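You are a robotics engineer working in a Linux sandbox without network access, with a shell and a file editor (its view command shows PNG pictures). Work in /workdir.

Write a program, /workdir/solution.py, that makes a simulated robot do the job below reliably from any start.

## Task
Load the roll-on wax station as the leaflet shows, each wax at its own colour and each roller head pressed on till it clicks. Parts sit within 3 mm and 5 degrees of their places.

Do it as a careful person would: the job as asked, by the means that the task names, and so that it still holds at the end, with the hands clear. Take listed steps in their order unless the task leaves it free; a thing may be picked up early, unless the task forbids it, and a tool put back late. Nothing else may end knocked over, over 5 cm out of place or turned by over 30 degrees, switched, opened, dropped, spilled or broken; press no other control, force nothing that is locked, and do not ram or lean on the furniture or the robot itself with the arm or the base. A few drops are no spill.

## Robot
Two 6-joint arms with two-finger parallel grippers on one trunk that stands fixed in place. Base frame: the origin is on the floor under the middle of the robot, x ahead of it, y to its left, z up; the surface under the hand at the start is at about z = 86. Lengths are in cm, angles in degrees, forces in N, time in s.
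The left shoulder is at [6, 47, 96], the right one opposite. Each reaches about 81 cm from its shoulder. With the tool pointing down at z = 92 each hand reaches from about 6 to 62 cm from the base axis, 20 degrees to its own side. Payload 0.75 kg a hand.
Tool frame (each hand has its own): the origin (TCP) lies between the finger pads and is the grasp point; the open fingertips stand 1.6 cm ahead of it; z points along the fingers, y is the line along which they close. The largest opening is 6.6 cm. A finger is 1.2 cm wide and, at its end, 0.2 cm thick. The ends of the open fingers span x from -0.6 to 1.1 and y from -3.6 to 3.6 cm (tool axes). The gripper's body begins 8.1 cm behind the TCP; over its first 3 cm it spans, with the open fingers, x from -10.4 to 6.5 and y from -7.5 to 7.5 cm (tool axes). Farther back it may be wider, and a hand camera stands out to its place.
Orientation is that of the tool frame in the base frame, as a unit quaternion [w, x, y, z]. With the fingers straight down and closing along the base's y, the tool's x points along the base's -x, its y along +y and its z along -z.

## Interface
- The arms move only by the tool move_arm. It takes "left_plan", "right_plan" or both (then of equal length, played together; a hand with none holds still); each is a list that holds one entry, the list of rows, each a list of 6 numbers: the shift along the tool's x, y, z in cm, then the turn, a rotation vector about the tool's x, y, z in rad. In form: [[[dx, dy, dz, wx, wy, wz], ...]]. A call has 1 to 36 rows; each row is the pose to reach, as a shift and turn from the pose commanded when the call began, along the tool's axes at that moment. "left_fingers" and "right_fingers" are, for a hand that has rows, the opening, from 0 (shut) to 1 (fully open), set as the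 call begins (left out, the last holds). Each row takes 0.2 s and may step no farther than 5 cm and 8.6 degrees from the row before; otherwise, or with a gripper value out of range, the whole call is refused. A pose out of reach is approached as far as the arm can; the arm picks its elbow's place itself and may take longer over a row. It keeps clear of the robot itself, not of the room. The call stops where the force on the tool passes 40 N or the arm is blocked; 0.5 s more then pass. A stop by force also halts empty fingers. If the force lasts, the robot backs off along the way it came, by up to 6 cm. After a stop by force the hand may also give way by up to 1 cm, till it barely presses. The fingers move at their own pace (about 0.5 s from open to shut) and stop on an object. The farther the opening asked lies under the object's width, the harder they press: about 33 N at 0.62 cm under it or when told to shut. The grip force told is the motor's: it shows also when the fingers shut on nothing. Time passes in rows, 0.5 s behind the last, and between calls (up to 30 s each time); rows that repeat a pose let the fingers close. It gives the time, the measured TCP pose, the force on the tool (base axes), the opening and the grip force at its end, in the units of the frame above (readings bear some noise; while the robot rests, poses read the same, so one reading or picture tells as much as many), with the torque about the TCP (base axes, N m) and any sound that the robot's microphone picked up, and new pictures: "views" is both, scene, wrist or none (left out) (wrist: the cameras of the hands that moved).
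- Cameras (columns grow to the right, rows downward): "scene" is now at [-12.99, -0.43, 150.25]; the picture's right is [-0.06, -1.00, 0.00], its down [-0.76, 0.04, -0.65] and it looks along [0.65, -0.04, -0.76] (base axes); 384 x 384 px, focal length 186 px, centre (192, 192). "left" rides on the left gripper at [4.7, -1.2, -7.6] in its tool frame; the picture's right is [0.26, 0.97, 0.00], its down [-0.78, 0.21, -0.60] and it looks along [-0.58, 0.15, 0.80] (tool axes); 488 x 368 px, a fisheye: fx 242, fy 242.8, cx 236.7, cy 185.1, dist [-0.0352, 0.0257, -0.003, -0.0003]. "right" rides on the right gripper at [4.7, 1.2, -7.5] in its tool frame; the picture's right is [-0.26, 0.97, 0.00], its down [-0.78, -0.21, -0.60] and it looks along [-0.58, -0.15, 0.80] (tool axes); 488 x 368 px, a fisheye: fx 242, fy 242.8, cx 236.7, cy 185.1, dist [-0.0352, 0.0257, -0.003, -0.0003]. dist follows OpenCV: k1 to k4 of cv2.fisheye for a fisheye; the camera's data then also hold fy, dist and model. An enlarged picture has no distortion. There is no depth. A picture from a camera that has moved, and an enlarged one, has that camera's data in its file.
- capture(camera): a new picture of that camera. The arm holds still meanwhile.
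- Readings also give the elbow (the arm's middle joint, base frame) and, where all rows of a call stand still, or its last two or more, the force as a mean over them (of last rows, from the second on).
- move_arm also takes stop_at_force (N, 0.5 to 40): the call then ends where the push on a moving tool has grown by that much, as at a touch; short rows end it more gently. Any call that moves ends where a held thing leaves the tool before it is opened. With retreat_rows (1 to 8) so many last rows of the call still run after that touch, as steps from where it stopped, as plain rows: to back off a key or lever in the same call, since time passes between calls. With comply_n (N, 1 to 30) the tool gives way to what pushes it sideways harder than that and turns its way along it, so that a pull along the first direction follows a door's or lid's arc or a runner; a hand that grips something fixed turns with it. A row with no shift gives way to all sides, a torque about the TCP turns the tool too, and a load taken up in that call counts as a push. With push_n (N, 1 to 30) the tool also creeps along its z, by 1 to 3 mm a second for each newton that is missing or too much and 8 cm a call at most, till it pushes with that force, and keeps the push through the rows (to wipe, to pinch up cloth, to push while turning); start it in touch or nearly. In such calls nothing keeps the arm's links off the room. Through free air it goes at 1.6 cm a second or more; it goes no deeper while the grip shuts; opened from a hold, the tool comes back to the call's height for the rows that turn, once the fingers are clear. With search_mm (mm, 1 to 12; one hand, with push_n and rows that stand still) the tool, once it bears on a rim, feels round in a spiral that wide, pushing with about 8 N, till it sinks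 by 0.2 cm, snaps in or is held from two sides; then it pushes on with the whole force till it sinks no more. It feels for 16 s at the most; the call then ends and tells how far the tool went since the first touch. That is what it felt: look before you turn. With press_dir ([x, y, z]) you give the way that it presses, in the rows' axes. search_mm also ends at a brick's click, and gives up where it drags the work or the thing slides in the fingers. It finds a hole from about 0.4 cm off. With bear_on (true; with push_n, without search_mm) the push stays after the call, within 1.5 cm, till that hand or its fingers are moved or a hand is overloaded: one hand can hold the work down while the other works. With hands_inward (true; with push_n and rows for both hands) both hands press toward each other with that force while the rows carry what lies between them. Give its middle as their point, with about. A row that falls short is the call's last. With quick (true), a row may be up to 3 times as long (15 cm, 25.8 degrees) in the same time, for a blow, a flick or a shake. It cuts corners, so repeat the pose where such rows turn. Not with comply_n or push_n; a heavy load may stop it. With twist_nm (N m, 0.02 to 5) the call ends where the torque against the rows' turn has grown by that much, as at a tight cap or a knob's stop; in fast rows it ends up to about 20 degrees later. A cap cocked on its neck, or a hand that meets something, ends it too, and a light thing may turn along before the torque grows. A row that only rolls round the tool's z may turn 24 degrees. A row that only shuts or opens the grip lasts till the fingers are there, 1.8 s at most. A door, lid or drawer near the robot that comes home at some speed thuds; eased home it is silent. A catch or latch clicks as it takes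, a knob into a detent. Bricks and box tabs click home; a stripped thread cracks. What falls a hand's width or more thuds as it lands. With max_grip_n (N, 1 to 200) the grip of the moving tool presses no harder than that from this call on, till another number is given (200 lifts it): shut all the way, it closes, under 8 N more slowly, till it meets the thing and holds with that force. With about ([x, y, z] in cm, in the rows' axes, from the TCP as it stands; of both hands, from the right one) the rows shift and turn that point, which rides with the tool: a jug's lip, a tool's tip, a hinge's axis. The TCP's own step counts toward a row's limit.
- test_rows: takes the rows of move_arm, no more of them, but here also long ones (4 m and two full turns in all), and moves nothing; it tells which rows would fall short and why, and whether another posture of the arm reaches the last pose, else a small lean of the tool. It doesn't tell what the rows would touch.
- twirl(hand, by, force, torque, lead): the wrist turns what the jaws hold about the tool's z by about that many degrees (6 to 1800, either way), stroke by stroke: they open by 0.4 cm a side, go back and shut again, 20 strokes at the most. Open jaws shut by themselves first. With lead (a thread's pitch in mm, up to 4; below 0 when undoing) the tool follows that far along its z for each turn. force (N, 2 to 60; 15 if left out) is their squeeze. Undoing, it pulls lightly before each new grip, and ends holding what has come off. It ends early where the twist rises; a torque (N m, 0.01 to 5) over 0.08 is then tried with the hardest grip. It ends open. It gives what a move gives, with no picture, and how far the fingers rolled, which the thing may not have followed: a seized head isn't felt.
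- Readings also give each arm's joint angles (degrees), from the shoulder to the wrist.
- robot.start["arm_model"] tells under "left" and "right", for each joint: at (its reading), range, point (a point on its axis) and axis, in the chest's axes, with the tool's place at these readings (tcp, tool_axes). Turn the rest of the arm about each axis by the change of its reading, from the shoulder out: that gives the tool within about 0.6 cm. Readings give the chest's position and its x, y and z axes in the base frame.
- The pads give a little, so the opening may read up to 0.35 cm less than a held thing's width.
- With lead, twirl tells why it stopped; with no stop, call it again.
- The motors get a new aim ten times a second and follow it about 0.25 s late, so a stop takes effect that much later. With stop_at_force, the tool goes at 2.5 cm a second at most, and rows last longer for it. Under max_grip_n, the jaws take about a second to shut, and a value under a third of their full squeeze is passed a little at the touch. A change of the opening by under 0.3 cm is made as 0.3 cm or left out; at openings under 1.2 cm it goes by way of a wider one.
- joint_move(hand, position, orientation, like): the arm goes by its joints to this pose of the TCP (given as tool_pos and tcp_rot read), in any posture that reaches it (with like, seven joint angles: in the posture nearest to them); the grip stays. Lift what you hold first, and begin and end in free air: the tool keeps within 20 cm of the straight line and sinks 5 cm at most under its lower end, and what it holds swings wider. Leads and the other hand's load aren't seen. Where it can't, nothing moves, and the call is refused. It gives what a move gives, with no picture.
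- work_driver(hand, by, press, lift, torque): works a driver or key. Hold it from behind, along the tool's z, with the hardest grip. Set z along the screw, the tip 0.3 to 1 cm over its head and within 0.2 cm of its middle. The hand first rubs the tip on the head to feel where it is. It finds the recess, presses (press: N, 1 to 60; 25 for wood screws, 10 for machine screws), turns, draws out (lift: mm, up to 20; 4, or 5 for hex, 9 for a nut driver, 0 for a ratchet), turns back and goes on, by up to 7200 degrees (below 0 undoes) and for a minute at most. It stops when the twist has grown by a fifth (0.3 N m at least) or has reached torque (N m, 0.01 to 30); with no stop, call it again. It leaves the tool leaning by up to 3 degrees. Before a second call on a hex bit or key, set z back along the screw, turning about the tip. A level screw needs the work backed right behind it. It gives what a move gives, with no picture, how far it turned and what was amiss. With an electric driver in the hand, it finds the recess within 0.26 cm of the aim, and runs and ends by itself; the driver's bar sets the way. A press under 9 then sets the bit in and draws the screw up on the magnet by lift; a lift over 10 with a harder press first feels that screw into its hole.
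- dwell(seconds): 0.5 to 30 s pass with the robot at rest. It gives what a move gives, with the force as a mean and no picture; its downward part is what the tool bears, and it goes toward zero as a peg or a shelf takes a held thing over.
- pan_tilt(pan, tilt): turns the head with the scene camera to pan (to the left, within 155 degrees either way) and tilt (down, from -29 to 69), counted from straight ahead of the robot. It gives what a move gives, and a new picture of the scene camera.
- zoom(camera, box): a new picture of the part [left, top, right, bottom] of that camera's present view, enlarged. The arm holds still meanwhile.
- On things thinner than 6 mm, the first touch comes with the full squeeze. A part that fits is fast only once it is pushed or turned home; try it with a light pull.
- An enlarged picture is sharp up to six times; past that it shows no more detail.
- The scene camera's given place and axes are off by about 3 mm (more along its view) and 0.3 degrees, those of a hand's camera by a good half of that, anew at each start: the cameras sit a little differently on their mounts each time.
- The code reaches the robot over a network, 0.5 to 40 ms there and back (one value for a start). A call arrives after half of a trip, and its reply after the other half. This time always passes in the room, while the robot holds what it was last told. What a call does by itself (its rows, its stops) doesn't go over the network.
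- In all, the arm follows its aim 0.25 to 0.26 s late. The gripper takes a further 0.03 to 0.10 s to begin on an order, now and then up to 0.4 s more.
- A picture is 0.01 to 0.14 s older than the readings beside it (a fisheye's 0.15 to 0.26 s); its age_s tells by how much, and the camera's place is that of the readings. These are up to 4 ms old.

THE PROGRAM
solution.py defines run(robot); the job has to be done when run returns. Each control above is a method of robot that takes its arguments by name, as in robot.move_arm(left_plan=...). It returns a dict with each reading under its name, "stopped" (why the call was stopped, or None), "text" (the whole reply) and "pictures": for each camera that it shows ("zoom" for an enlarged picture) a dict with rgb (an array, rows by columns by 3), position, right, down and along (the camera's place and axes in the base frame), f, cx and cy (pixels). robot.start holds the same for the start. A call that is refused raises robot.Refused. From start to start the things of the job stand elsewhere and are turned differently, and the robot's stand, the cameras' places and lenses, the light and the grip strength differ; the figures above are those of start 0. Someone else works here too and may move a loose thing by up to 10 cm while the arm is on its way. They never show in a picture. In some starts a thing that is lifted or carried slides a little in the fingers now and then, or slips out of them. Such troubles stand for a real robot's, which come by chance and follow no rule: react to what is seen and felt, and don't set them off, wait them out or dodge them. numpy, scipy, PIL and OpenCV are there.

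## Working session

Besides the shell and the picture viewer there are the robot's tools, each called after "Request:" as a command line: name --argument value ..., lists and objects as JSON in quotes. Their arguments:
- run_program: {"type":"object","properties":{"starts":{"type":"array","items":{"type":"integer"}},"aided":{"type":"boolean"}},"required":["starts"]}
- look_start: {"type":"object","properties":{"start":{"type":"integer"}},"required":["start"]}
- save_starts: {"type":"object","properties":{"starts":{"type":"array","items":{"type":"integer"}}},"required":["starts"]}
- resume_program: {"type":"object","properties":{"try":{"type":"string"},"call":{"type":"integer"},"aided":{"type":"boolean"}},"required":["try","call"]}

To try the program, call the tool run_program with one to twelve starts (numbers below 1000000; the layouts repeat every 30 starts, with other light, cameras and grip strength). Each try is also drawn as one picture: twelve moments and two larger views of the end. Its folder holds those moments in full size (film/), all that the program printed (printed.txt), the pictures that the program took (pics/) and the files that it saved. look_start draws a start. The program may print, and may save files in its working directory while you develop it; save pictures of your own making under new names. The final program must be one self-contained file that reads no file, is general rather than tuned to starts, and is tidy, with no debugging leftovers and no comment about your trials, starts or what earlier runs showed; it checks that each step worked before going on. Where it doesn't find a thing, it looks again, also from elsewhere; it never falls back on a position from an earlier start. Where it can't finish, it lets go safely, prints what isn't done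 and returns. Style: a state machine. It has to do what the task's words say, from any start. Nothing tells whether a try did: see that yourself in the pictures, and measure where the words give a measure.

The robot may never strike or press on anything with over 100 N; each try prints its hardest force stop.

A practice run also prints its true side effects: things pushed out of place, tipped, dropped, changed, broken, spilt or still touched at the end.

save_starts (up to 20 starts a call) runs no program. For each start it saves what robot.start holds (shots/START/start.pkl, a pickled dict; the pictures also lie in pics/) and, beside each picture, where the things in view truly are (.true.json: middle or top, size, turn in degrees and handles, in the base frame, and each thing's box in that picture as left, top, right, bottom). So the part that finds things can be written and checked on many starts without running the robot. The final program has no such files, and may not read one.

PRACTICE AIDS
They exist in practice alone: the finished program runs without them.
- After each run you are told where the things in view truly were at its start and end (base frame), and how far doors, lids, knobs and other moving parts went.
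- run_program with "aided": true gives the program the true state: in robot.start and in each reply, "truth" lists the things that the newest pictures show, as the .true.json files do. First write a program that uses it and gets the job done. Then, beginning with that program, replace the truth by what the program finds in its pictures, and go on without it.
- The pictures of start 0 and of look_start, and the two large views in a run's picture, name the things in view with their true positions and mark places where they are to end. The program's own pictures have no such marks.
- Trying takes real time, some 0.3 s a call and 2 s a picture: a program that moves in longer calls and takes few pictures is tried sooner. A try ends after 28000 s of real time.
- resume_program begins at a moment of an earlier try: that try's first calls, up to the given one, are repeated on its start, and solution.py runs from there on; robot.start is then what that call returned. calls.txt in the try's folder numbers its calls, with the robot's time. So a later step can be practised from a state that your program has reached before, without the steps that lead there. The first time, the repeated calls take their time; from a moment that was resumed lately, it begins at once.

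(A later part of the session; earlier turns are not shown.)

```bash
cd /workdir/dev; cat e_arm.py f_plan.py
```

```text
# ---------------------------------------------------------------- the arm

FULL_OPENING = 6.6
FRICTION = np.array([0.12, 0.6, 0.45, 0.2, 0.22, 0.12])     # how far each joint trails its aim
SAG = np.array([0.0, -0.3, -0.15, 0.0, 0.0, 0.0])           # its aim less its reading, apart from that


class Trouble(Exception):
    """A step didn't work out; the table has to be looked over again."""


def camera_pose(picture):
    u, _, v = np.linalg.svd(np.c_[picture["right"], picture["down"], picture["along"]])
    return pose(u @ v, picture["position"])


def eased(steps):
    """Shares of a way that starts and ends gently and takes about that many full steps."""
    count = int(np.ceil(1.4 * steps + 0.5))
    return (1 - np.cos(np.pi * np.arange(1, count + 1) / count)) / 2


def line(A, B, step=2.5):
    """Poses along the straight way from A to B."""
    distance, angle = gap(A, B)
    return np.array([A @ from_vector(share * to_vector(inv(A) @ B)) for share in eased(max(distance / step, angle / 5))])


def swung(shoulder, A, B, shares=None):
    """Poses on the way from A to B with all joints turning evenly; without shares, one for each row."""
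    qa, qb = joints_for(shoulder, np.array([A, B]))
    if shares is None:
        close = swung(shoulder, A, B, np.linspace(0, 1, 21))
        shares = eased(20 * max(max(distance / 2.5, angle / 5.5) for distance, angle in map(gap, close[:-1], close[1:])))
    return linkage(shoulder, qa + shares[:, None] * (qb - qa))[0]


def lifted(shoulder, T, cloud, heights):
    """A tool pose raised by each of the heights. To stay in reach, it leans about the lowest point of the cloud."""
    pivot = np.r_[T[:2, 3], apply(T, cloud[0])[:, 2].min()]
    axis = unit(np.cross(UP, shoulder - pivot))
    leans = np.array([from_vector(np.r_[0, 0, 0, axis * angle]) for angle in np.radians(np.arange(0, 40, 0.5))])
    poses = np.array([shift(z=height) for height in heights])[:, None] @ shift(*pivot) @ leans @ shift(*-pivot) @ T
    too_far = np.linalg.norm(wrist_offset(shoulder, poses), axis=-1) > LONGEST_SPAN + 0.5
    too_bent = joints_for(shoulder, poses)[..., 4] > JOINT_HIGH[4] + 3
    return poses[np.arange(len(poses)), (too_far | too_bent).argmin(1)]


class Arm:
    """One arm. Its moves are given in true poses; it makes up for friction and for what the joints misread."""

    def __init__(self, robot, side):
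        start = robot.start
        self.robot, self.side = robot, side
        self.shoulder = np.array(start["arm_model"][side]["point"][1]) + start["chest position"]
        self.sightings, self.friction, self.load = [], FRICTION.copy(), None
        self.tool = Frame(np.eye(4), name=side)
        self.fingers = [Frame(np.eye(4), parent=self.tool) for _ in range(2)]
        self.links = [Frame(np.eye(4), [Hull(box((-4.5, 4.5), (-4.5, 4.5), (-4, FOREARM + 3)))]) for _ in range(2)]
        self.hold = Frame(shift(*PAD), parent=self.tool)      # what is held rides on this, and may slide with it
        self.lens = start["pictures"][side]
        self.camera = Frame(inv(self.pose_in(start)) @ camera_pose(self.lens), parent=self.tool)
        self.tool.shape = [Hull(corners, 0.5) for corners in housing_corners(self.camera.T[1, 3])]
        self.note(start)
        self.aim = self.q + SAG

    def pose_in(self, reply):
        w, x, y, z = reply[self.side + "_tcp_rot"]
        return pose(Rotation.from_quat([x, y, z, w]).as_matrix(), reply[self.side + "_tool_pos"])

    def note(self, reply):
        self.reply = reply
        if self.load and any(sound in str(reply.get("heard")) for sound in ("snap", "click")):
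            self.load.clicked = self.load.kind == "head"
        self.q = joints_for(self.shoulder, self.pose_in(reply))
        self.opening = reply[self.side + "_grip_width"]
        self.force = np.array(reply[self.side + "_contact_force"])
        self.tool.T, _, joints = linkage(self.shoulder, self.q + self.misreading(self.q))
        for link, near, far in zip(self.links, joints[1:], joints[2:]):
            link.T = pose(Rotation.align_vectors([far - near], [UP])[0].as_matrix(), near)
        for finger, side in zip(self.fingers, (1, -1)):
            finger.shape = [Hull(finger_corners(side, self.opening), 0.12)]

    def misreading(self, q):
        """True less read joint angles near the posture q, from where the cameras found the tool."""
        if not self.sightings:
            return np.zeros(6)
        postures, errors = (np.array(column) for column in zip(*self.sightings[-60:]))

        def smooth(at):
            weights = 1 / (20.0 ** 2 + ((postures - at)[:, :5] ** 2).sum(1)) ** 2
            return weights @ errors / weights.sum()
        nearness = np.exp(-((postures[-1] - q)[:5] ** 2).sum() ** 2 / 25.0 ** 4)
        return smooth(q) + nearness * (errors[-1] - smooth(postures[-1]))

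    def sighted(self):
        """Takes the tool's frame, just fitted to pictures, as its true pose."""
        self.sightings.append((self.q, joints_for(self.shoulder, self.tool.T) - self.q))

    def send(self, aims, opening=None):
        """Plays aims for the joints as rows."""
        options = {} if opening is None else {self.side + "_fingers": min(1.0, opening / FULL_OPENING)}
        for k in range(0, len(aims), 36):
            back = inv(linkage(self.shoulder, self.aim)[0])
            rows = [to_vector(back @ T).tolist() for T in linkage(self.shoulder, np.array(aims[k:k + 36]))[0]]
            self.note(self.robot.move_arm(**{self.side + "_plan": [rows]}, **options))
            self.aim = aims[k:k + 36][-1].copy()
            if self.reply["stopped"]:
                self.aim = self.q + SAG
                raise Trouble(f"the {self.side} arm stopped: {self.reply['stopped']}")

    def follow(self, poses, opening=None, rest=0, free=True):
        """Moves the tool along poses. In free air, what it misses by tells where the aim really is."""
        aims, ways, last = [], np.zeros(6), self.q
        for true in joints_for(self.shoulder, np.array(poses)):
            q = true - self.misreading(true - self.misreading(true))
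            moving = np.abs(q - last) > 0.05
            ways, last = np.where(moving, np.sign(q - last), ways), np.where(moving, q, last)
            aims.append(q + SAG + ways * self.friction)
        self.send(aims + aims[-1:] * rest, opening)
        if free:
            miss = (self.q - q) * np.abs(ways)
            self.aim += 0.7 * miss
            self.friction = np.clip(self.friction - 0.08 * ways * miss, 0.4 * FRICTION, 1.8 * FRICTION)

    def go(self, T, step=2.5, **options):
        self.follow(line(self.tool.T, T, step), **options)

    def steer(self, T, step=0.2):
        """Aims a step below where the tool is, on the vertical through T. In contact, that builds up the push."""
        T = shift(z=self.tool.T[2, 3] - step - T[2, 3]) @ T
        miss = joints_for(self.shoulder, T) - joints_for(self.shoulder, self.tool.T)
        self.send([self.aim + miss * min(1.0, 1.5 / np.abs(miss).max())])

    def touch_down(self, T, depth):
        """Goes down to T and on, by up to depth, till the load bears on something. Returns whether it does."""
        self.go(shift(z=0.3) @ T, 0.8, free=False)
        unloaded = min(self.force[2], 6.0)
        for _ in range(int(depth / 0.2) + 6):
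            if self.force[2] > unloaded + 4.5:
                return True
            if self.tool.T[2, 3] > T[2, 3] - depth:
                self.steer(T)
        return False

    def tool_for(self, T):
        """The tool's pose that brings its load to T."""
        return T @ inv(self.load.world) @ self.tool.T

    def set_fingers(self, opening, rows=3):
        self.send([self.aim] * rows, opening)

    def take(self, part):
        """Counts a part as held; the closing fingers have centred and squared it."""
        relative = inv(self.tool.T) @ part.world
        across = relative[:3, np.abs(relative[1, :3]).argmax()]
        square = Rotation.align_vectors([[0, np.sign(across[1]), 0]], [across])[0].as_matrix()
        self.hold.T = shift(*PAD)
        part.parent, part.T, self.load = self.hold, pose(square) @ shift(*-PAD) @ relative, part
        part.T[1, 3] = 0.0

    def plumb_hold(self):
        """Turns the frame that the load rides on so that its z points down, which is the way that the load slides."""
        world, down = self.load.world, -self.tool.T[2, :3]
        self.hold.T = pose(rot("y", np.degrees(np.arctan2(down[0], down[2]))), PAD)
        self.load.T = inv(self.hold.world) @ world

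    @property
    def lowest(self):
        return apply(self.tool.T, self.cloud()[0])[:, 2].min()

    def cloud(self, opening=0.0):
        """Points on the hand and its load, with the margins that they keep."""
        cloud = hand_cloud(self, max(self.opening, opening))
        return with_load(cloud, self.load, inv(self.tool.T) @ self.load.world) if self.load else cloud

    def travel(self, room, target, opening=None):
        """Goes toward the target, and stops above it where the room gets narrow."""
        poses = room.route(self, self.cloud(opening or 0.0), self.tool.T, target)
        if poses is None:
            raise Trouble(f"no free way for the {self.side} arm")
        self.follow(poses, opening, rest=1)

    def descend(self, target, step=1.2, **options):
        """Lines up above the target, then comes down to it."""
        height = max(0.0, self.tool.T[2, 3] - target[2, 3])
        way = lifted(self.shoulder, target, self.cloud(), height * np.r_[1, 1 - eased(height / step)])
        self.follow([*line(self.tool.T, way[0], 1.0), *way[1:]], **options)

    def rise(self, height):
        self.follow(lifted(self.shoulder, self.tool.T, self.cloud(), height * eased(height / 1.5)), rest=1)


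# ---------------------------------------------------------------- things, and the room between them

HALF_TURN = pose(rot("z", 180))
STANCES = {"upright": np.eye(3), "flat": rot("x", 90), "on edge": rot("y", 90), "upside down": rot("x", 180)}


class Thing(Frame):
    """The dock, the tray or a part. A part that is seated rides on what carries it."""

    def __init__(self, kind, colour=""):
        super().__init__(np.eye(4), SHAPES[kind](colour), name=f"{colour} {kind}".strip())
        self.kind, self.colour, self.size = kind, colour, np.array(SIZES[kind])
        self.bulk = np.array(box(*[(-s / 2, s / 2) for s in self.size[:2]], (0, self.size[2])))
        self.located = self.clicked = False
        self.last_seen = None       # where its middle was when it went missing
        self.home = None            # of a seated part: its proper pose on what carries it

    @property
    def corners(self):
        return apply(self.world, self.bulk)

    @property
    def middle(self):
        return self.corners.mean(0)

    @property
    def upright(self):
        return self.world[2, 2] > 0.9

    @property
    def raised(self):
        return self.corners[:, 2].min() > TRAY_FLOOR + 0.5

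    def resting(self, R):
        """Its pose when turned by R, with its middle over the origin and its lowest point at height 0."""
        corners = self.bulk @ R.T
        return pose(R, -np.r_[corners[:, :2].mean(0), corners[:, 2].min()])

    def settled(self, floor):
        """Its pose with the side that is nearest to level resting on the floor."""
        R = self.world[:3, :3]
        axis = R[:, np.abs(R[2]).argmax()]
        level = Rotation.align_vectors([UP], [axis * np.sign(axis[2])])[0].as_matrix()
        return shift(*self.middle[:2], floor) @ self.resting(level @ R)

    def own(self, sigma):
        """A spread that is given along the room's axes, along its own."""
        return (sigma.reshape(2, 3) @ np.abs(self.world[:3, :3])).ravel()


def fill(corners, step):
    """Points over the faces of a cell with eight corners."""
    cell = np.reshape(corners, (2, 2, 2, 3))
    shares = [np.linspace(0, 1, int(np.linalg.norm(np.diff(cell, axis=k), axis=-1).max() / step) + 2) for k in range(3)]
    grid = np.stack(np.meshgrid(*shares), -1).reshape(-1, 3)
    grid = grid[((grid == 0) | (grid == 1)).any(1)]
    return np.einsum("ni,nj,nk,ijkc->nc", *[np.c_[1 - u, u] for u in grid.T], cell)


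def hand_cloud(arm, opening):
    """Points on a hand, and for each the index of the margin that it keeps."""
    fingers = np.concatenate([fill(finger_corners(s, opening)[k:k + 8], step)
                              for s in (1, -1) for k, step in ((0, 0.9), (4, 1.8), (8, 1.8))])
    body = np.concatenate([fill(corners, 2.0) for corners in housing_corners(arm.camera.T[1, 3])])
    return np.r_[fingers, body], np.r_[np.where(fingers[:, 2] > -1.5, 0, 1), np.full(len(body), 2)]


def with_load(cloud, part, place_in_hand):
    points = apply(place_in_hand, fill(part.bulk, 1.0))
    return np.r_[cloud[0], points], np.r_[cloud[1], np.ones(len(points), int)]


class Room:
    """Height maps of all that stands on the table, widened and raised by growing margins. The last is for travel."""

    MARGINS = ((0.2, 0.1), (0.55, 0.25), (1.0, 0.8), (1.9, 1.6), (2.4, 3.0))
    CELL, CORNER, CELLS = 0.125, np.array([-10.0, -80.0]), np.array([760, 1360])

    def __init__(self, dock, tray, parts):
        blocks = [thing.corners for thing in [dock] + parts]
        front, back = tray.corners[:, 0].min(), max(tray.corners[:, 0].max(), dock.corners[:, 0].max())
        blocks.append(box((back + 1.5, 85), (-80, 90), [TABLE + 6]))                          # low things behind the work
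        blocks.append(box((back + 12, 85), (-80, 90), [TABLE + 25]))                          # tall things farther back
        blocks.append(box((front - 1, 85), (dock.corners[:, 1].max() + 4, 90), [TABLE + 27]))  # the leaflet
        self.maps = np.empty((len(self.MARGINS), *self.CELLS), np.float32)
        for heights, (wider, higher) in zip(self.maps, self.MARGINS):
            heights[:] = TABLE + higher
            self.draw(heights, tray.corners, wider, higher)
            inner = tray.size[:2] / 2 - 0.6 - wider
            self.draw(heights, apply(tray.settled(TRAY_FLOOR), box(*np.outer(inner, (-1, 1)), [0])), 0, higher)
            for corners in sorted(map(np.array, blocks), key=lambda c: c[:, 2].max()):
                self.draw(heights, corners, wider, higher)

    def draw(self, heights, corners, wider, higher):
        loop = cv2.convexHull(np.round((corners[:, :2] - self.CORNER) / self.CELL).astype(np.int32)[:, ::-1].copy())
        top = float(corners[:, 2].max() + higher)
        cv2.fillConvexPoly(heights, loop, top)
        cv2.polylines(heights, [loop], True, top, max(1, round(2 * wider / self.CELL)))

    def height(self, points, margin):
        cells = np.clip(np.round((points[..., :2] - self.CORNER) / self.CELL).astype(int), 0, self.CELLS - 1)
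        return self.maps[margin, cells[..., 0], cells[..., 1]]

    def free(self, arm, cloud, poses, more=0):
        """Whether a cloud and the forearm behind it are clear of everything, at each of the tool poses."""
        points, margins = cloud[0], np.minimum(cloud[1] + more, len(self.MARGINS) - 1)
        elbow, wrist = linkage(arm.shoulder, joints_for(arm.shoulder, poses))[2][2:4]
        forearm = np.linspace(elbow, wrist, 12) - 4.5 * UP
        free = (forearm[..., 2] > self.height(forearm, 3)).all(0)
        for k in range(0, len(poses), 500):
            at = points @ np.swapaxes(poses[k:k + 500, :3, :3], 1, 2) + poses[k:k + 500, None, :3, 3]
            free[k:k + 500] &= (at[..., 2] > self.height(at, margins)).all(1)
        return free

    def route(self, arm, cloud, start, target):
        """Tool poses up, across and down toward the target, no higher than is needed. None if there is no way."""
        heights, wide = np.arange(0, 30, 0.5), len(self.MARGINS)
        legs = [lifted(arm.shoulder, T, cloud, heights) for T in (start, target)]
        tops = []
        for leg, T in zip(legs, (start, target)):
            upright = np.abs(leg[:, :3, :3] - T[:3, :3]).max((1, 2)) < 0.02
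            within_reach = np.linalg.norm(wrist_offset(arm.shoulder, leg), axis=-1) < LONGEST_SPAN + 0.6
            tops.append(np.argmin(np.r_[within_reach & (upright | self.free(arm, cloud, leg)), False]) - 1)
        if min(tops) < 0:
            return None
        lows = [apply(T, cloud[0])[:, 2].min() for T in (start, target)]
        for level in np.arange(min(lows), TABLE + 34, 1.0):
            up, down = (min(top, np.searchsorted(heights, level - low)) for top, low in zip(tops, lows))
            if self.free(arm, cloud, swung(arm.shoulder, legs[0][up], legs[1][down], np.linspace(0, 1, 50)), wide).all():
                break
        else:
            return None
        stop = heights[self.free(arm, cloud, legs[1][:down + 1], wide).argmax()]
        rise, fall = heights[up], heights[down] - stop
        return [*lifted(arm.shoulder, start, cloud, rise * eased(rise / 1.8)),
                *swung(arm.shoulder, legs[0][up], legs[1][down]),
                *lifted(arm.shoulder, target, cloud, stop + fall * (1 - eased(fall / 1.8)))]


# ---------------------------------------------------------------- choosing grips and moves

GRIP_HEIGHTS = {"heater": (7.9, 8.7), "refill": (9.4, 9.8), "head": (0.95,), "cover": (1.3, 1.8)}
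STOP_COST = 4.0                                 # of setting a part down on the way

# take and put are tool poses in the part's frame; they differ where a small part may settle by itself.
Grip = namedtuple("Grip", "take put width opening cost fitting")
Move = namedtuple("Move", "cost arm part grip goal final")


def grips_for(part):
    """All grips on a part. Those across its thin side, with the camera low, are fit for assembling."""
    grips = []
    heights = GRIP_HEIGHTS[part.kind]
    for axis, aside, base in ((1, 1.4, 0.0), (0, 0.35, 9.0 if part.kind == "heater" else 1.0)):
        ways = [(0, heights[0], 1.4, 0), (0, heights[-1], 0.9, 2), (aside, heights[-1], 0.9, 4), (-aside, heights[-1], 0.9, 4)]
        for (offset, height, spare, cost), angle, roll in product(ways, range(-140, 141, 10), (0, 180)):
            settles = part.size[2] < 5 and axis == 0 and abs(angle) % 90 in (40, 50, 60)
            take, put = (pose(turn("z", 90 * (1 - axis)) @ turn("y", 180 - a) @ turn("z", roll),
                              (*np.roll([offset, 0], 1 - axis), height)) @ shift(*-PAD)
                         for a in (angle, angle - 15 * settles * np.sign(angle)))
            fitting = axis == 1 and offset == 0 and 0.1 < -take[2, 0] < 0.7 and take[2, 2] < 0
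            width = part.size[axis]
            grips.append(Grip(take, put, width, min(FULL_OPENING, width + spare), base + cost, fitting))
    return grips


def present_grip(arm):
    tool = inv(arm.load.world) @ arm.tool.T
    return Grip(tool, tool, arm.opening, min(FULL_OPENING, arm.opening + 1.2), 0.0, False)


class Planner:
    """Finds the next move of a part: to its seat, or to a stop on the way where a hand takes it anew."""

    def __init__(self, scene, part):
        self.scene, self.part, self.room = scene, part, scene.room(without=part)
        holders = [arm for arm in scene.arms if arm.load is part]
        self.arms = holders or scene.arms
        self.grips = [present_grip(*holders)] if holders else grips_for(part)
        self.take, self.put, _, self.openings, self.grip_costs, self.fitting = map(np.array, zip(*self.grips))
        self.clouds = {(arm, opening): hand_cloud(arm, opening) for arm in self.arms for opening in set(self.openings)}
        self.start = np.zeros((1, 1)) if holders else self.costs(part.world[None], self.take, True)[0] + self.grip_costs

    def costs(self, places, grips, wanted, rise=4.0):
        """The cost of each wanted grip by (place, arm, grip); infinite where it can't be had."""
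        costs = np.full((len(places), len(self.arms), len(grips)), np.inf, np.float32)
        slopes = np.einsum("pi,gij->pgj", places[:, 2, :3], grips[:, :3, :3])
        steep = (slopes[..., 2] < -0.6) & (np.abs(slopes[..., 1]) < 0.45)
        for k, arm in enumerate(self.arms):
            p, g = np.nonzero(steep & np.broadcast_to(wanted, costs.shape[1:])[k])
            poses = places[p] @ grips[g]
            cost = np.maximum(strain(arm.shoulder, poses), strain(arm.shoulder, shift(z=rise) @ poses))
            cost += ((np.degrees(np.arcsin(-slopes[p, g, 0])) - 18) / 35) ** 2
            for opening, (more, penalty) in product(set(self.openings), ((0, np.inf), (1, 1.5))):
                on = np.isfinite(cost) & (self.openings[g] == opening)
                cost[on] += np.where(self.room.free(arm, self.clouds[arm, opening], poses[on], more), 0, penalty)
            costs[p, k, g] = cost
        return costs

    def spots(self):
        """Free places on the tray or the table, in the stances that lead to standing upright, and their costs."""
        part, tray = self.part, self.scene.tray.corners
        front = tray[:, 0].min()
        centres = np.array(list(product(np.arange(front + 2, tray[:, 0].max(), 1.8),
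                                        np.arange(tray[:, 1].min() + 4, self.scene.dock.T[1, 3] + 8, 2.5), [0])))
        away = 0.03 * np.linalg.norm(centres[:, :2] - part.middle[:2], axis=1)
        hidden = self.scene.hidden(centres + (TRAY_FLOOR + part.size[2] - 1) * UP, part)
        axis = "y" if abs(part.world[2, 0]) > 0.7 else "x"
        places, costs = [], []
        for angle, yaw in product([0] if part.upright else [0, 90, -90], range(0, 360, 30)):
            rest = part.resting(rot("z", yaw) @ rot(axis, angle))
            footprints = centres[:, None] + apply(rest, fill(part.bulk, 1.0))
            floors = self.room.height(footprints, 1) - Room.MARGINS[1][1]
            level = (floors.max(1) < TRAY_FLOOR + 0.1) & (np.ptp(floors, axis=1) < 0.1) & (footprints[..., 0].min(1) > front)
            cramped = sum(self.room.height(footprints, margin).max(1) > TABLE + 3 for margin in (2, 3))
            off_tray = (floors[:, 0] < TRAY_FLOOR - 0.1) * (8 if part.kind == "cover" else 2)
            places += [shift(*p) @ rest for p in (centres + floors[:, :1] * UP)[level]]
            costs += list((1.5 * cramped + off_tray + away + 2 * hidden)[level])
        return np.reshape(places, (-1, 4, 4)), np.array(costs)

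    def first_move(self, places, costs, final):
        """The cheapest move from where the part is that has a free way, given what each grip costs from a place on."""
        total = costs + self.start
        for index in np.argsort(total, axis=None)[:30]:
            place, k, g = np.unravel_index(index, total.shape)
            if np.isinf(total[place, k, g]):
                break
            arm, grip = self.arms[k], self.grips[g]
            cloud = with_load(self.clouds[arm, grip.opening], self.part, inv(grip.take))
            if self.room.route(arm, cloud, self.part.world @ grip.take, places[place] @ grip.put) is not None:
                return Move(total[place, k, g], arm, self.part, grip, places[place], final)
        return None

    def to_seat(self, seat, rise, stops=3):
        places = np.array([seat, seat @ HALF_TURN])
        costs = self.costs(places, self.put, self.fitting, rise)
        best = self.first_move(places, costs, True)
        spots = None
        for count in range(1, stops + 1):
            if best and best.cost < (STOP_COST + 3) * count:
                break
            spots, spot_costs = self.spots() if spots is None else (spots, spot_costs)
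            onward = costs.min(0, initial=np.inf) + self.grip_costs
            values = (self.costs(spots, self.take, np.isfinite(onward)) + onward).min((1, 2)) + spot_costs + STOP_COST
            places, values = spots[np.isfinite(values)], values[np.isfinite(values)]
            costs = self.costs(places, self.put, np.isfinite(self.start) | (self.grip_costs <= 1)) + values[:, None, None]
            move = self.first_move(places, costs, False)
            best = move if move and (not best or move.cost < best.cost) else best
        return best

    def aside(self, avoid):
        """A move to a place far from the point to avoid."""
        places, costs = self.spots()
        distance = np.linalg.norm(places[:, :2, 3] - avoid[:2], axis=1)
        costs = np.where(distance > 8, costs + 10 * ramp(-distance, -18, -8), np.inf)
        return self.first_move(places, self.costs(places, self.put, np.isfinite(self.start)) + costs[:, None, None], False)
```

```bash
cd /workdir/dev; cat g_scene.py
```

```text
# ---------------------------------------------------------------- keeping track of the table

ORDER = ("heater", "refill", "head", "cover")
# Heights of a part's underside in the frame of what carries it: at the first touch, at the mouth, and at rest.
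FIRST_TOUCH = {"heater": 3.4, "refill": 9.8, "head": 11.18, "cover": 2.8}
MOUTH = {"heater": 3.4, "refill": 9.8, "head": 11.18, "cover": 1.57}
SEAT = {"heater": 1.42, "refill": 1.58, "head": 10.35, "cover": 0.45}
COUNTER = np.array([(18.0, -52.0), (62.0, 58.0)])       # the part of it that the hands reach
STANDING = spread(0.25, 0.25, 0.02, 0.2, 0.2, 3.0)
FIRM = spread(0.1, 0.1, 0.03, 0.1, 0.1, 0.4)
SETTLING = spread(0.2, 0.2, 0.4, 0.8, 0.8, 2.0)
NESTED = spread(0.06, 0.06, 0.05, 0.4, 0.4, 0.8)
TOOL = spread(0.3, 0.3, 0.3, 0.7, 0.7, 0.7)
NEAR = (6, 4, 3)                                        # px within which edges are sought
# How a load may have moved in the fingers: its drop and spread, the poses to try, and how much must speak for it.
SHIFTS_IN_HAND = ((0.0, spread(0.12, 0.04, 0.12, 0.6, 1.5, 0.6), 0, 0),
                  (0.0, spread(0.15, 0.04, 0.15, 0.6, 2.0, 0.6), 300, 5),
                  (1.0, spread(0.15, 0.04, 0.6, 0.6, 2.0, 0.6), 600, 8),
                  (0.0, spread(0.8, 0.04, 0.8, 0.6, 12.0, 0.6), 2000, 20))


def shown(counts, share=0.6):
    """Whether the counts of edge points (found and due, by view) show a thing: all together, or clearly in one view."""
    found, due = counts.T
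    return found.sum() > share * due.sum() + 8 or (found > (share + 0.1) * due + 8).any()


def belied(counts, share=0.55):
    """Whether a thing should show but doesn't."""
    found, due = counts.sum(0)
    return found < share * due - 8 and not shown(counts)


def merit(counts, share=0.5):
    """How much speaks for a fit. A view that shows nothing may be blinded, and weighs little."""
    found, due = counts.T
    return np.maximum(found - share * due, -0.1 * due).sum()


def restore_poses(poses):
    for frame, T in poses.items():
        frame.T = T


def backing(tally, thing):
    """The counts of a thing, with those of the heaters that stand in it."""
    return sum(counts for body, counts in tally.items() if body is thing or body.parent is thing)


def bare(views, head):
    """Whether a head shows as vivid as the refill under it; through a cover it looks pale."""
    for view in views:
        front = 1.08 * np.sign(apply(inv(head.world), view.camera.world[:3, 3])[1])
        above, below = (view.saturation(apply(head.world, box(np.linspace(-1.8, 1.8, 9), [front], [z]))) for z in (0.8, -0.6))
        if above and below and above > 0.7 * below:
            return True
    return False


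class Scene:
    """The arms, the things on the table, and the looking that keeps their poses true."""

    def __init__(self, robot):
        self.robot = robot
        self.arms = [Arm(robot, side) for side in ("left", "right")]
        self.lens = robot.start["pictures"]["scene"]
        self.camera = Frame(camera_pose(self.lens))
        self.dock, self.tray = Thing("dock"), Thing("tray")
        self.parts = [Thing(kind, colour if kind in ("refill", "head") else "")
                      for kind in ("refill", "heater", "head", "cover") for colour in COLOURS]
        self.stacks = [[self.dock] for _ in COLOURS]
        self.levelled = False

    @property
    def things(self):
        return [thing for thing in [self.dock, self.tray] + self.parts
                if thing.located and (self.dock.located or not thing.rides_on(self.dock))]

    @property
    def loose(self):
        return [part for part in self.parts if part.located and part.parent is None]

    @property
    def missing(self):
        return [thing for thing in [self.dock, self.tray] + self.parts if not thing.located]

    @property
    def bases_located(self):
        return self.dock.located and self.tray.located

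    def with_riders(self, thing):
        return [thing] + [part for part in self.parts if part.rides_on(thing) and part is not thing]

    def room(self, without=None):
        held = [arm.load for arm in self.arms]
        return Room(self.dock, self.tray, [part for part in self.parts if part.located and part not in held + [without]])

    def hidden(self, points, without):
        eye = self.camera.T[:3, 3]
        return np.any([thing.hides(eye, points) for thing in self.things if thing is not without], axis=0)

    def next_kind(self, bay):
        return (ORDER + (None,))[len(self.stacks[bay]) - 1]

    def suits(self, part, bay):
        return part.kind == self.next_kind(bay) and part.colour in ("", COLOURS[bay])

    def seat(self, bay, heights=SEAT):
        """The pose of a bay's next part, at one of the heights of its kind."""
        kind = self.next_kind(bay)
        across = ((bay - 1) * BAY_PITCH, BAY_Y) if kind == "heater" else (0, 0)
        return self.stacks[bay][-1].world @ shift(*across, heights[kind])

    def adopt_seated(self):
        """Counts loose parts that sit in their places as assembled."""
        for part, bay in product(self.loose, range(3)):
            if self.suits(part, bay):
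                seat = min(self.seat(bay), self.seat(bay) @ HALF_TURN, key=lambda T: gap(T, part.world)[1])
                distance, angle = gap(seat, part.world)
                if part.clicked or part.kind != "head" and distance < 0.45 and angle < 6:
                    part.parent = self.stacks[bay][-1]
                    part.T = part.home = inv(part.parent.world) @ seat
                    self.stacks[bay].append(part)

    def lose(self, thing):
        thing.attach(None)
        thing.located, thing.last_seen = False, thing.middle
        for stack in self.stacks:
            if stack[-1] is thing and thing is not self.dock:
                stack.pop()

    def prior(self, thing):
        if thing.kind not in ORDER:
            return thing.settled(TABLE), FIRM
        if thing.rides_on(self.dock):
            return thing.home, NESTED
        return thing.T.copy(), thing.own(SETTLING if thing.raised else STANDING)

    # ---- pictures

    def turn_head(self, pan):
        correction = inv(camera_pose(self.lens)) @ self.camera.T
        self.lens = self.robot.pan_tilt(pan=pan, tilt=40)["pictures"]["scene"]
        self.camera.T = camera_pose(self.lens) @ correction

    def view(self, picture, camera):
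        return View(picture, camera, [frame for arm in self.arms for frame in [arm.tool, *arm.fingers, *arm.links]])

    def zoom(self, points, arm=None):
        """An enlarged view of the points, from the scene camera or from a hand."""
        name, lens, camera, least = (arm.side, arm.lens, arm.camera, 220) if arm else ("scene", self.lens, self.camera, 64)
        whole = View(lens, camera)
        pixels = whole.pixels(np.array(points))
        low, high = pixels.min(0), pixels.max(0)
        side = min(max(least, 1.15 * (high - low).max()), whole.size.min())
        corner = np.clip((low + high - side) / 2, 0, whole.size - side)
        reply = self.robot.zoom(camera=name, box=np.r_[corner, corner + side].round().astype(int).tolist())
        return self.view(reply["pictures"]["zoom"], camera)

    def strips(self, area, width):
        """Views of the scene camera that cover an area in strips."""
        (near, right), (far, left) = area
        cuts = np.linspace(right, left, int((left - right) / width) + 2)
        return [self.zoom(box((near, far), ys, [TABLE]) + box([far - 4], ys, [TABLE + 12])).frozen()
                for ys in zip(cuts, cuts[1:])]

    @staticmethod
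    def area(points, margin):
        points = np.reshape(points, (-1, 3))[:, :2]
        return np.clip([points.min(0) - margin, points.max(0) + margin], *COUNTER)

    def look(self, arm, points, movers, doubt=1.0):
        """Finds the tool, its load and the movers anew. Returns each thing's count of edge points."""
        views = [self.zoom(points, arm), self.zoom(points)]
        things, load = self.things, arm.load
        fixed = [thing for thing in things if thing is not load]
        priors = {**{thing: self.prior(thing) for thing in movers}, arm.tool: (arm.tool.T.copy(), doubt * TOOL)}
        if doubt > 0.5:
            sweep(views, fixed + arm.fingers, things, arm.tool, doubt * TOOL, (8, 4), 600)
        for part in set(movers) & set(self.loose):
            sweep(views, [part], things, part, priors[part][1], (8, 4), 300)
        tally = self.fit_with_load(views, arm, priors) if load else refine(views, things + arm.fingers, things, priors, NEAR)
        arm.sighted()
        return tally

    def fit_with_load(self, views, arm, priors):
        """Fits all with the load where it was gripped, unless it has clearly slid down or been knocked."""
        arm.plumb_hold()
        things, start, fits = self.things, {frame: frame.T for frame in [*priors, arm.hold]}, []
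        for drop, sigma, count, handicap in SHIFTS_IN_HAND:
            restore_poses(start)
            arm.hold.T = expected = arm.hold.T @ shift(z=drop)
            if count:
                sweep(views, [arm.load], things, arm.hold, sigma, (8, 4), count)
            tally = refine(views, things + arm.fingers, things, {**priors, arm.hold: (expected, sigma)}, NEAR)
            fits.append((merit(sum(tally.values()), 0.5) - handicap, tally, {frame: frame.T for frame in start}))
        _, tally, poses = max(fits, key=lambda fit: fit[0])
        restore_poses(poses)
        return tally

    def check(self):
        """Looks whether all is where it was, and counts what isn't as missing. Returns whether all was."""
        things = self.things
        views = self.strips(self.area([thing.corners for thing in things], 1), 28)
        poses = {thing: thing.T for thing in things if thing.parent is None}
        tally = refine(views, things, things, {thing: self.prior(thing) for thing in poses})
        restore_poses(poses)            # one camera tells distances poorly
        gone = [thing for thing in poses if belied(backing(tally, thing), 0.55 if thing.kind in ORDER else 0.45)]
        if self.dock.located and self.dock not in gone:
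            gone += [top for *below, top in self.stacks if below and not top.clicked
                     and (bare(views, top.parent) if top.kind == "cover" else belied(tally[top], 0.3))]
        for thing in gone:
            self.lose(thing)
        return not gone

    # ---- searching

    def park(self, arms, aside=38):
        for arm in arms:
            target = tool_down((24, aside * np.sign(arm.shoulder[1]), TABLE + 31), 0, 0)
            if gap(arm.tool.T, target)[0] < 4:
                continue
            if self.missing:            # it may stand anywhere
                arm.rise(max(0.0, TABLE + (20 if arm.sightings else 29) - arm.lowest))
            if arm.sightings:
                arm.travel(self.room(), target)
            else:
                arm.follow(swung(arm.shoulder, arm.tool.T, target))

    def calibrate_mount(self, arm, view):
        """The hand's camera sits a little off its given place; the fingers in its picture tell how far."""
        fingers = Frame(np.eye(4), [Hull(finger_corners(s, arm.opening, False)) for s in (1, -1)], arm.tool)
        given, sigma = arm.camera.T.copy(), spread(0.15, 0.15, 0.2, 0.2, 0.2, 0.2)
        sweep([view], [fingers], [], arm.camera, 1.3 * sigma, (4, 2), 500)
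        refine([view], [fingers], [], {arm.camera: (given, sigma)}, (5, 3))

    def look_down(self, arm, point):
        """A view from high above the point. It also shows how far the arm's readings are off."""
        self.park([other for other in self.arms if other is not arm])
        way = unit((point - arm.shoulder) * (1, 1, 0))
        stands = np.array([tool_down(np.r_[point[:2], TABLE + 24] - back * way, np.degrees(np.arctan2(way[1], way[0])), 6)
                           for back in range(6, 45)])
        arm.travel(self.room(), stands[(strain(arm.shoulder, stands) < 3).argmax()], None if arm.load else FULL_OPENING)
        picture = self.robot.capture(camera=arm.side)["pictures"][arm.side]
        view, things, read = self.view(picture, arm.camera), self.things, arm.tool.T.copy()
        sigma = 2 * TOOL if arm.sightings else spread(1.2, 1.2, 1, 3, 3, 3)
        if not arm.sightings:
            self.calibrate_mount(arm, View(picture, arm.camera))
        for part in (1, 0.5):
            sweep([view], things, things, arm.tool, part * sigma, (10, 5, 3), 3000)
        refine([view], things, things, {arm.tool: (read, 1.6 * sigma)})
        arm.sighted()
        return view.frozen()

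    def floor(self, points):
        heights = np.full(len(points), TABLE)
        for base, top in ((self.tray, TRAY_FLOOR), (self.dock, TABLE + self.dock.size[2])):
            if base.located:
                heights[(np.abs(apply(inv(base.T), points)[:, :2]) < base.size[:2] / 2).all(1)] = top
        return heights

    def hits(self, views, thing, area):
        """Poses in the area at which the thing may rest, the likeliest first."""
        masks, bodies = [view.unexplained(self.things) for view in views], self.with_riders(thing)
        step = 0.3 + thing.size.max() / 40
        stances = list(STANCES.values())[:{"dock": 1, "tray": 1, "head": 4}.get(thing.kind, 3)]
        rests = []
        for stance in stances:
            radius = np.linalg.norm(apply(thing.resting(stance), thing.bulk)[:, :2], axis=1).max()
            period = 180 if abs(stance[2, 2]) > 0.5 and thing.kind != "dock" else 360
            rests += [thing.resting(rot("z", yaw) @ stance) for yaw in np.arange(0, period, np.degrees(1.3 * step / radius))]
        grid, hits = step * np.array(list(product(range(-10, 10), range(-10, 10), [0]))), []
        for x, y in product(*[np.arange(low, high, 20 * step) + 10 * step for low, high in area.T]):
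            places = grid + (x, y, 0)
            places[:, 2] = self.floor(places)
            pixels = [view.pixels(places + UP) for view in views]
            near = [k for k, view in enumerate(views) if view.inside(pixels[k]).any()]
            if not near or thing.colour and max(look_up(views[k].cue(thing.colour) * masks[k], pixels[k]).max() for k in near) < 0.6:
                continue
            for rest in rests:
                thing.T = shift(x, y, TABLE) @ rest
                scores = scan([views[k] for k in near], [masks[k] for k in near], bodies, places - (x, y, TABLE), 0.6 * step)
                hits.append((scores.max(), shift(*places[scores.argmax()]) @ rest))
        return [T for _, T in sorted(hits, key=lambda hit: -hit[0])]

    def collides(self, thing):
        points = 0.7 * apply(thing.world, fill(thing.bulk, 1.0)) + 0.3 * thing.middle
        return any(other.shape[0].hull.distance(apply(inv(other.world), points)).min() < -0.1
                   for other in self.things if other.kind in ORDER and not other.rides_on(thing))

    def find(self, views, thing, hits):
        """Fits a thing at the best of the hits and at the seats that it suits, and keeps the best fit if it is good."""
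        tries = []
        for thing.T in hits:
            if len(tries) < 6 and all(distance > 1.5 or 25 < angle < 155 for distance, angle in (gap(thing.T, T) for T in tries)):
                tries += [] if self.collides(thing) else [thing.T]
        seats = [self.seat(bay, heights) for bay in range(3) for heights in (SEAT, MOUTH)
                 if thing.last_seen is not None and self.suits(thing, bay)
                 and not (thing.kind == "cover" and bare(views, self.stacks[bay][-1]))]
        bodies = self.with_riders(thing)
        blockers, best = self.things + bodies, (0, None)
        lying = spread(0.4, 0.4, 0.03 if self.levelled else 0.4, 0.2, 0.2, 40 / thing.size.max())
        for k, start in enumerate(tries + seats):
            thing.T = start
            sigma = NESTED if k >= len(tries) else thing.own(SETTLING if thing.raised else lying)
            share = 0.45 if k >= len(tries) or thing.kind not in ORDER else 0.6       # these are partly hidden
            sweep(views, bodies, blockers, thing, sigma, (4, 2), 400)
            counts = backing(refine(views, bodies, blockers, {thing: (start, 2 * sigma)}, (5, 4, 3)), thing)
            if merit(counts, share - 0.1) > best[0] and shown(counts, share) and not self.collides(thing):
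                best = merit(counts, share - 0.1), thing.T
        if best[0] > 0:
            thing.T, thing.located = best[1], True

    def find_missing(self, views, kinds, thorough):
        hits = {}
        for thing in self.missing:
            if thing.kind in kinds:
                if thing.name not in hits:
                    hits[thing.name] = self.hits(views, thing, COUNTER if thorough else self.likely_area(thing))
                self.find(views, thing, hits[thing.name])

    def likely_area(self, thing):
        places = [other.last_seen for other in self.missing if other.name == thing.name and other.last_seen is not None]
        if places and thing is not self.tray:
            return self.area(places, 16)
        return self.area(self.tray.corners, 0) if thing.kind in ORDER else COUNTER

    def search(self, thorough):
        """Looks for all that is missing: from the scene camera, then from above with the hands.

        A thorough search covers the whole counter, with the head turned and the hands in other places.
        """
        self.park(self.arms, 48 if thorough else 38)
        self.turn_head(12 if thorough else 4)
        if not self.bases_located:
            views = self.strips(COUNTER, 40)
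            self.find_missing(views, ("dock", "tray"), thorough)
            if self.bases_located and not self.levelled:
                self.level_camera(views)
        if not (self.bases_located and self.missing):
            return
        areas = [COUNTER if thorough else self.likely_area(part) for part in self.missing]
        views = self.strips(np.array([np.min(areas, (0, 1)), np.max(areas, (0, 1))]), 24)
        self.find_missing(views, ("refill", "heater"), thorough)
        if not any(arm.sightings for arm in self.arms):
            self.level_camera(views + [self.zoom(self.dock.corners)])
        for ahead, aside in ((-4, 24), (8, 20)) if thorough else ((0, 9), (10, 9)):
            if self.missing:
                middle = np.r_[self.likely_area(self.missing[0]).mean(0), TABLE]
                views += [self.look_down(arm, middle + (ahead, aside * np.sign(arm.shoulder[1]), 0)) for arm in self.arms[::-1]]
                self.find_missing(views, ORDER, thorough)

    def level_camera(self, views):
        """Corrects the scene camera's pose by the known sizes of the things on the level table."""
        things, priors = self.things, {self.camera: (self.camera.T.copy(), spread(0.3, 0.3, 0.8, 0.35, 0.35, 0.35))}
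        for thing in things:
            floor = self.floor(thing.middle[None])[0] if thing.kind in ORDER else TABLE
            priors[thing] = thing.settled(floor), thing.own(spread(1, 1, 0.01, 0.05, 0.05, 3))
        refine(views, things, things, priors, (8, 8, 5, 3))
        self.levelled = True
```

```bash
cd /workdir/dev; cat h_job.py; cat ed.py
```

```text
# ---------------------------------------------------------------- the job

MOST_MOVES, MOST_ATTEMPTS, MOST_TROUBLES, MOST_SEARCHES = 70, 6, 25, 2
PRESS_LIMITS = (32, 35, 35)     # N, as read, for each attempt


class State(Enum):
    SEARCH = auto()     # find what is missing
    CHECK = auto()      # see that all is where it was
    PLAN = auto()       # choose the next move
    PICK = auto()       # grip the part
    SET_DOWN = auto()   # stand it on a free spot, to be taken anew
    ENTER = auto()      # bring it into the mouth of its seat
    LOWER = auto()      # let it down into the seat
    PRESS = auto()      # press a head home
    RELEASE = auto()    # let go, and see how it sits
    RECOVER = auto()    # get clear after a trouble
    VERIFY = auto()     # look the finished station over, with the hands away
    FINISH = auto()     # take the hands away and report
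    DONE = auto()


class Job:
    def __init__(self, robot):
        self.robot, self.scene = robot, Scene(robot)
        self.move = self.bay = None
        self.moves = self.attempts = self.troubles = self.searches = 0
        self.moved_aside = []

    def run(self):
        handlers = {State.SEARCH: self.search, State.CHECK: self.check, State.PLAN: self.plan, State.PICK: self.pick,
                    State.SET_DOWN: self.set_down, State.ENTER: self.enter, State.LOWER: self.lower,
                    State.PRESS: self.press, State.RELEASE: self.release, State.RECOVER: self.recover,
                    State.VERIFY: self.verify, State.FINISH: self.finish}
        state = State.SEARCH
        while state is not State.DONE:
            try:
                state = handlers[state]()
            except (Trouble, self.robot.Refused) as trouble:
                print(f"{state.name}: {trouble}")
                self.troubles += 1
                state = State.RECOVER if self.troubles < MOST_TROUBLES + 3 else State.FINISH

    # ---- deciding

    def search(self):
        self.searches += 1
        self.scene.search(thorough=self.searches > 1)
        return State.PLAN

    def check(self):
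        return State.PLAN if self.scene.check() else State.SEARCH

    def plan(self):
        scene = self.scene
        if scene.bases_located:
            scene.adopt_seated()
            if self.move and self.move.arm.load:
                self.move = Planner(scene, self.move.part).aside(scene.dock.middle)
                return State.SET_DOWN if self.move else State.FINISH
            if not any(map(scene.next_kind, range(3))):
                return State.VERIFY
            if self.moves >= MOST_MOVES or self.troubles >= MOST_TROUBLES:
                return State.FINISH
            due = ORDER[min(map(len, scene.stacks)) - 1]
            complete = not any(part.kind == due or part.last_seen is not None for part in scene.missing)
            if (complete or self.searches >= MOST_SEARCHES) and self.choose_move(due):
                self.moves, self.attempts = self.moves + 1, 0
                return State.PICK
        return State.SEARCH if self.searches < MOST_SEARCHES else State.FINISH

    def choose_move(self, kind):
        """Fills the bays from the far side of the left arm, which keeps its hand clear of the finished ones."""
        scene = self.scene
        bays = sorted((bay for bay in range(3) if scene.next_kind(bay) == kind), key=lambda bay: scene.seat(bay)[1, 3])
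        wanted = []
        for self.bay in bays:
            seat = scene.seat(self.bay)
            squatters = [part for part in scene.loose if part.raised and np.linalg.norm((part.middle - seat[:3, 3])[:2]) < 4]
            for part in squatters or sorted(scene.loose, key=lambda part: -part.middle[1]):
                if scene.suits(part, self.bay):
                    wanted.append(part)
                    self.move = Planner(scene, part).to_seat(seat, MOUTH[kind] - SEAT[kind] + 2)
                else:
                    self.move = Planner(scene, part).aside(seat[:3, 3]) if squatters else None
                if self.move:
                    return True
        return any(self.make_room(part) for part in wanted)

    def make_room(self, part):
        """Chooses a move that takes a neighbour away from a part that no grip can get at."""
        distances = {other: np.linalg.norm(other.middle - part.middle) for other in self.scene.loose if other is not part}
        for neighbour in sorted(distances, key=distances.get):
            if distances[neighbour] < 15 and self.moved_aside.count(neighbour) < 2:
                self.move = Planner(self.scene, neighbour).aside(part.middle)
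                if self.move:
                    self.moved_aside.append(neighbour)
                    return True
        return False

    # ---- taking and setting down

    def approach(self, target, opening=None):
        """Brings the hand over the target, and sees that nothing has been moved meanwhile."""
        self.move.arm.travel(self.scene.room(), target, opening)
        if not self.scene.check():
            raise Trouble("something has been moved")

    def pick(self):
        scene, (_, arm, part, grip, _, final) = self.scene, self.move
        scene.park([other for other in scene.arms if other is not arm])
        if not arm.sightings:
            scene.look_down(arm, part.middle)
        above = shift(z=part.corners[:, 2].max() + 1.6 - apply(part.world @ grip.take, PAD)[2])
        self.approach(above @ part.world @ grip.take, grip.opening)
        for doubt in (1.0, 0.6, 0.4):
            if not shown(scene.look(arm, part.corners, [part], doubt)[part], 0.5):
                scene.lose(part)
                raise Trouble(f"the {part.name} isn't where it was")
            off = (arm.tool.T - above @ part.world @ grip.take)[:3, 3]
            if np.linalg.norm(off[:2]) < 0.8 and off[2] < 3.0:
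                break
            arm.descend(above @ part.world @ grip.take, rest=1)
        target = part.world @ grip.take
        arm.descend(target)
        for _ in range(3):
            if gap(arm.tool.T, target)[0] > 0.2:
                arm.go(target, 1.0)
        arm.set_fingers(0.0, 5)
        if abs(arm.opening - grip.width + 0.1) > 0.45:
            scene.lose(part)
            raise Trouble(f"missed the {part.name}")
        arm.take(part)
        if not final:
            return State.SET_DOWN
        return self.onward() if self.entered() else State.ENTER

    def set_down(self):
        scene, (_, arm, part, grip, goal, _) = self.scene, self.move
        held = goal @ grip.put @ inv(grip.take)
        held[2, 3] += apply(goal, part.bulk)[:, 2].min() - apply(held, part.bulk)[:, 2].min()
        self.approach(arm.tool_for(shift(z=1.5) @ held))
        for doubt in (1.0, 0.4):
            scene.look(arm, np.r_[part.corners, apply(held, part.bulk)], [], doubt)
            far = part.world[2, 3] - held[2, 3] > 5
            arm.descend(arm.tool_for(shift(z=1.2) @ held), rest=1)
            if not far:
                break
        arm.touch_down(arm.tool_for(held), 1.5)
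        self.let_go(shift(*(part.world - held)[:2, 3]) @ goal)
        return State.CHECK

    def let_go(self, landed):
        """Eases off, opens the fingers, lifts the hand, and sees where the part has come to rest."""
        scene, arm, part = self.scene, self.move.arm, self.move.part
        arm.go(shift(z=0.03) @ arm.tool.T, free=False)
        arm.set_fingers(self.move.grip.opening, 4)
        part.parent, part.T, arm.load = None, landed, None
        arm.rise(max(1.0, part.corners[:, 2].max() + 2.2 - apply(arm.tool.T, PAD)[2]))
        if belied(scene.look(arm, part.corners, [part], 0.6)[part], 0.5) and not part.clicked:
            scene.lose(part)
        scene.adopt_seated()
        self.searches = 0

    # ---- assembling

    def over_seat(self, heights, above=0.0):
        """The pose of the part on the axis of its seat."""
        T = shift(z=above) @ self.scene.seat(self.bay, heights)
        return T if T[:3, 0] @ self.move.goal[:3, 0] > 0 else T @ HALF_TURN

    def off_seat(self, heights):
        return (self.move.part.world - self.over_seat(heights))[:3, 3]

    def entered(self):
        off = self.off_seat(MOUTH)
        return off[2] < -0.2 and np.linalg.norm(off[:2]) < 0.5 and self.move.part.upright

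    def onward(self):
        return State.PRESS if self.move.part.kind == "head" else State.LOWER

    def look_at_seat(self, doubt):
        _, arm, part, *_ = self.move
        stack, near = self.scene.stacks[self.bay], box((-3, 3), (-2, 2), (-1, 3))
        points = np.r_[apply(self.over_seat(MOUTH, -3), near)[1::2], apply(part.world, near)]
        tally = self.scene.look(arm, points, [stack[0], stack[:3][-1]], doubt)
        if belied(tally[part], 0.5):
            raise Trouble(f"the {part.name} has shifted in the fingers")
        if belied(backing(tally, stack[0]), 0.45) or belied(tally[stack[-1]], 0.3):
            raise Trouble(f"the seat of the {part.name} isn't where it was")

    def enter(self):
        arm, part = self.move.arm, self.move.part
        self.attempts += 1
        if self.attempts > MOST_ATTEMPTS:
            raise Trouble(f"the {part.name} doesn't go in")
        if self.attempts == 1:
            self.approach(arm.tool_for(self.over_seat(FIRST_TOUCH, 1.5)))
            self.look_at_seat(1.0)
        arm.descend(arm.tool_for(self.over_seat(FIRST_TOUCH if self.attempts % 2 else MOUTH, 0.6)), 0.9, rest=1)
        self.look_at_seat(0.4)
        for _ in range(5):
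            arm.go(arm.tool_for(self.over_seat(MOUTH, 0.3)), 0.4)
            if np.abs(self.off_seat(MOUTH)[:2]).max() < 0.04:
                break
        arm.go(arm.tool_for(self.over_seat(MOUTH, -0.45)), 0.3, free=False)
        for _ in range(4):
            if self.off_seat(MOUTH)[2] > -0.35 and arm.force[2] < 12:
                arm.steer(arm.tool_for(self.over_seat(MOUTH)))
        return self.onward() if self.entered() else State.ENTER

    def lower(self):
        arm = self.move.arm
        for above in (4.0, 1.0):
            if self.off_seat(SEAT)[2] > above + 1:
                arm.go(arm.tool_for(self.over_seat(SEAT, above)), 1.2, free=False)
        if arm.touch_down(arm.tool_for(self.over_seat(SEAT)), 0.9) and abs(self.off_seat(SEAT)[2]) < 0.35:
            return State.RELEASE
        return State.ENTER

    def press(self):
        """Builds up the push in small steps that keep the head on the refill's axis, till it has clicked home."""
        arm, part = self.move.arm, self.move.part
        for limit in PRESS_LIMITS:
            for _ in range(22):
                height = self.off_seat(SEAT)[2]
                if arm.force[2] > limit or height < -0.8 or part.clicked and height < 0.03 and arm.force[2] > 22:
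                    break
                arm.steer(arm.tool_for(self.over_seat(SEAT)))
            if part.clicked:
                return State.RELEASE
            arm.go(arm.tool_for(self.over_seat(SEAT, self.off_seat(SEAT)[2] + 0.05)), free=False)
            self.look_at_seat(0.4)
            if not self.entered():
                raise Trouble(f"the {part.name} has slipped off its refill")
        part.clicked = abs(self.off_seat(SEAT)[2]) < 0.2
        if not part.clicked:
            raise Trouble(f"the {part.name} doesn't click home")
        return State.RELEASE

    def release(self):
        self.let_go(self.over_seat(SEAT))
        return State.CHECK

    # ---- troubles, and the end

    def recover(self):
        scene, self.searches = self.scene, 0
        if self.move is None:
            return State.SEARCH
        _, arm, part, grip, _, final = self.move
        arm.set_fingers(None, 2)
        if arm.load and part.clicked:
            return State.RELEASE
        if arm.load and arm.opening < 0.6:
            scene.lose(part)
            arm.load = None
        if arm.load:
            arm.rise(3.0 + (max(0.0, -self.off_seat(FIRST_TOUCH)[2]) if final and self.entered() else 0.0))
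        else:
            if arm.opening > 0.6:
                arm.set_fingers(max(grip.opening, arm.opening + 0.6), 4)
            arm.rise(4.0)
        scene.park(scene.arms)
        return State.CHECK

    def verify(self):
        self.scene.park(self.scene.arms)
        if not self.scene.check():
            raise Trouble("something is out of place")
        return State.FINISH

    def finish(self):
        scene = self.scene
        for arm in scene.arms:
            if arm.load:
                with suppress(Trouble, self.robot.Refused):
                    arm.touch_down(arm.tool.T, arm.lowest - TABLE)
                with suppress(Trouble, self.robot.Refused):
                    arm.set_fingers(arm.opening + 1.2, 4)
                    scene.lose(arm.load)
                arm.load = None
            with suppress(Trouble, self.robot.Refused):
                scene.park([arm])
        undone = [f"{colour} {kind}" for colour, stack in zip(COLOURS, scene.stacks) for kind in ORDER[len(stack) - 1:]]
        print("Not done: " + ", ".join(undone) if undone else "The wax station is loaded.")
        return State.DONE


def run(robot):
    Job(robot).run()
def sub(f,a,b,n=1):
    s=open(f).read(); assert s.count(a)>=1,(f,a); open(f,'w').write(s.replace(a,b) if n==0 else s.replace(a,b,n))
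def between(f,a,b,new):
    s=open(f).read(); i=s.index(a); j=s.index(b,i); open(f,'w').write(s[:i]+new+s[j:])
```

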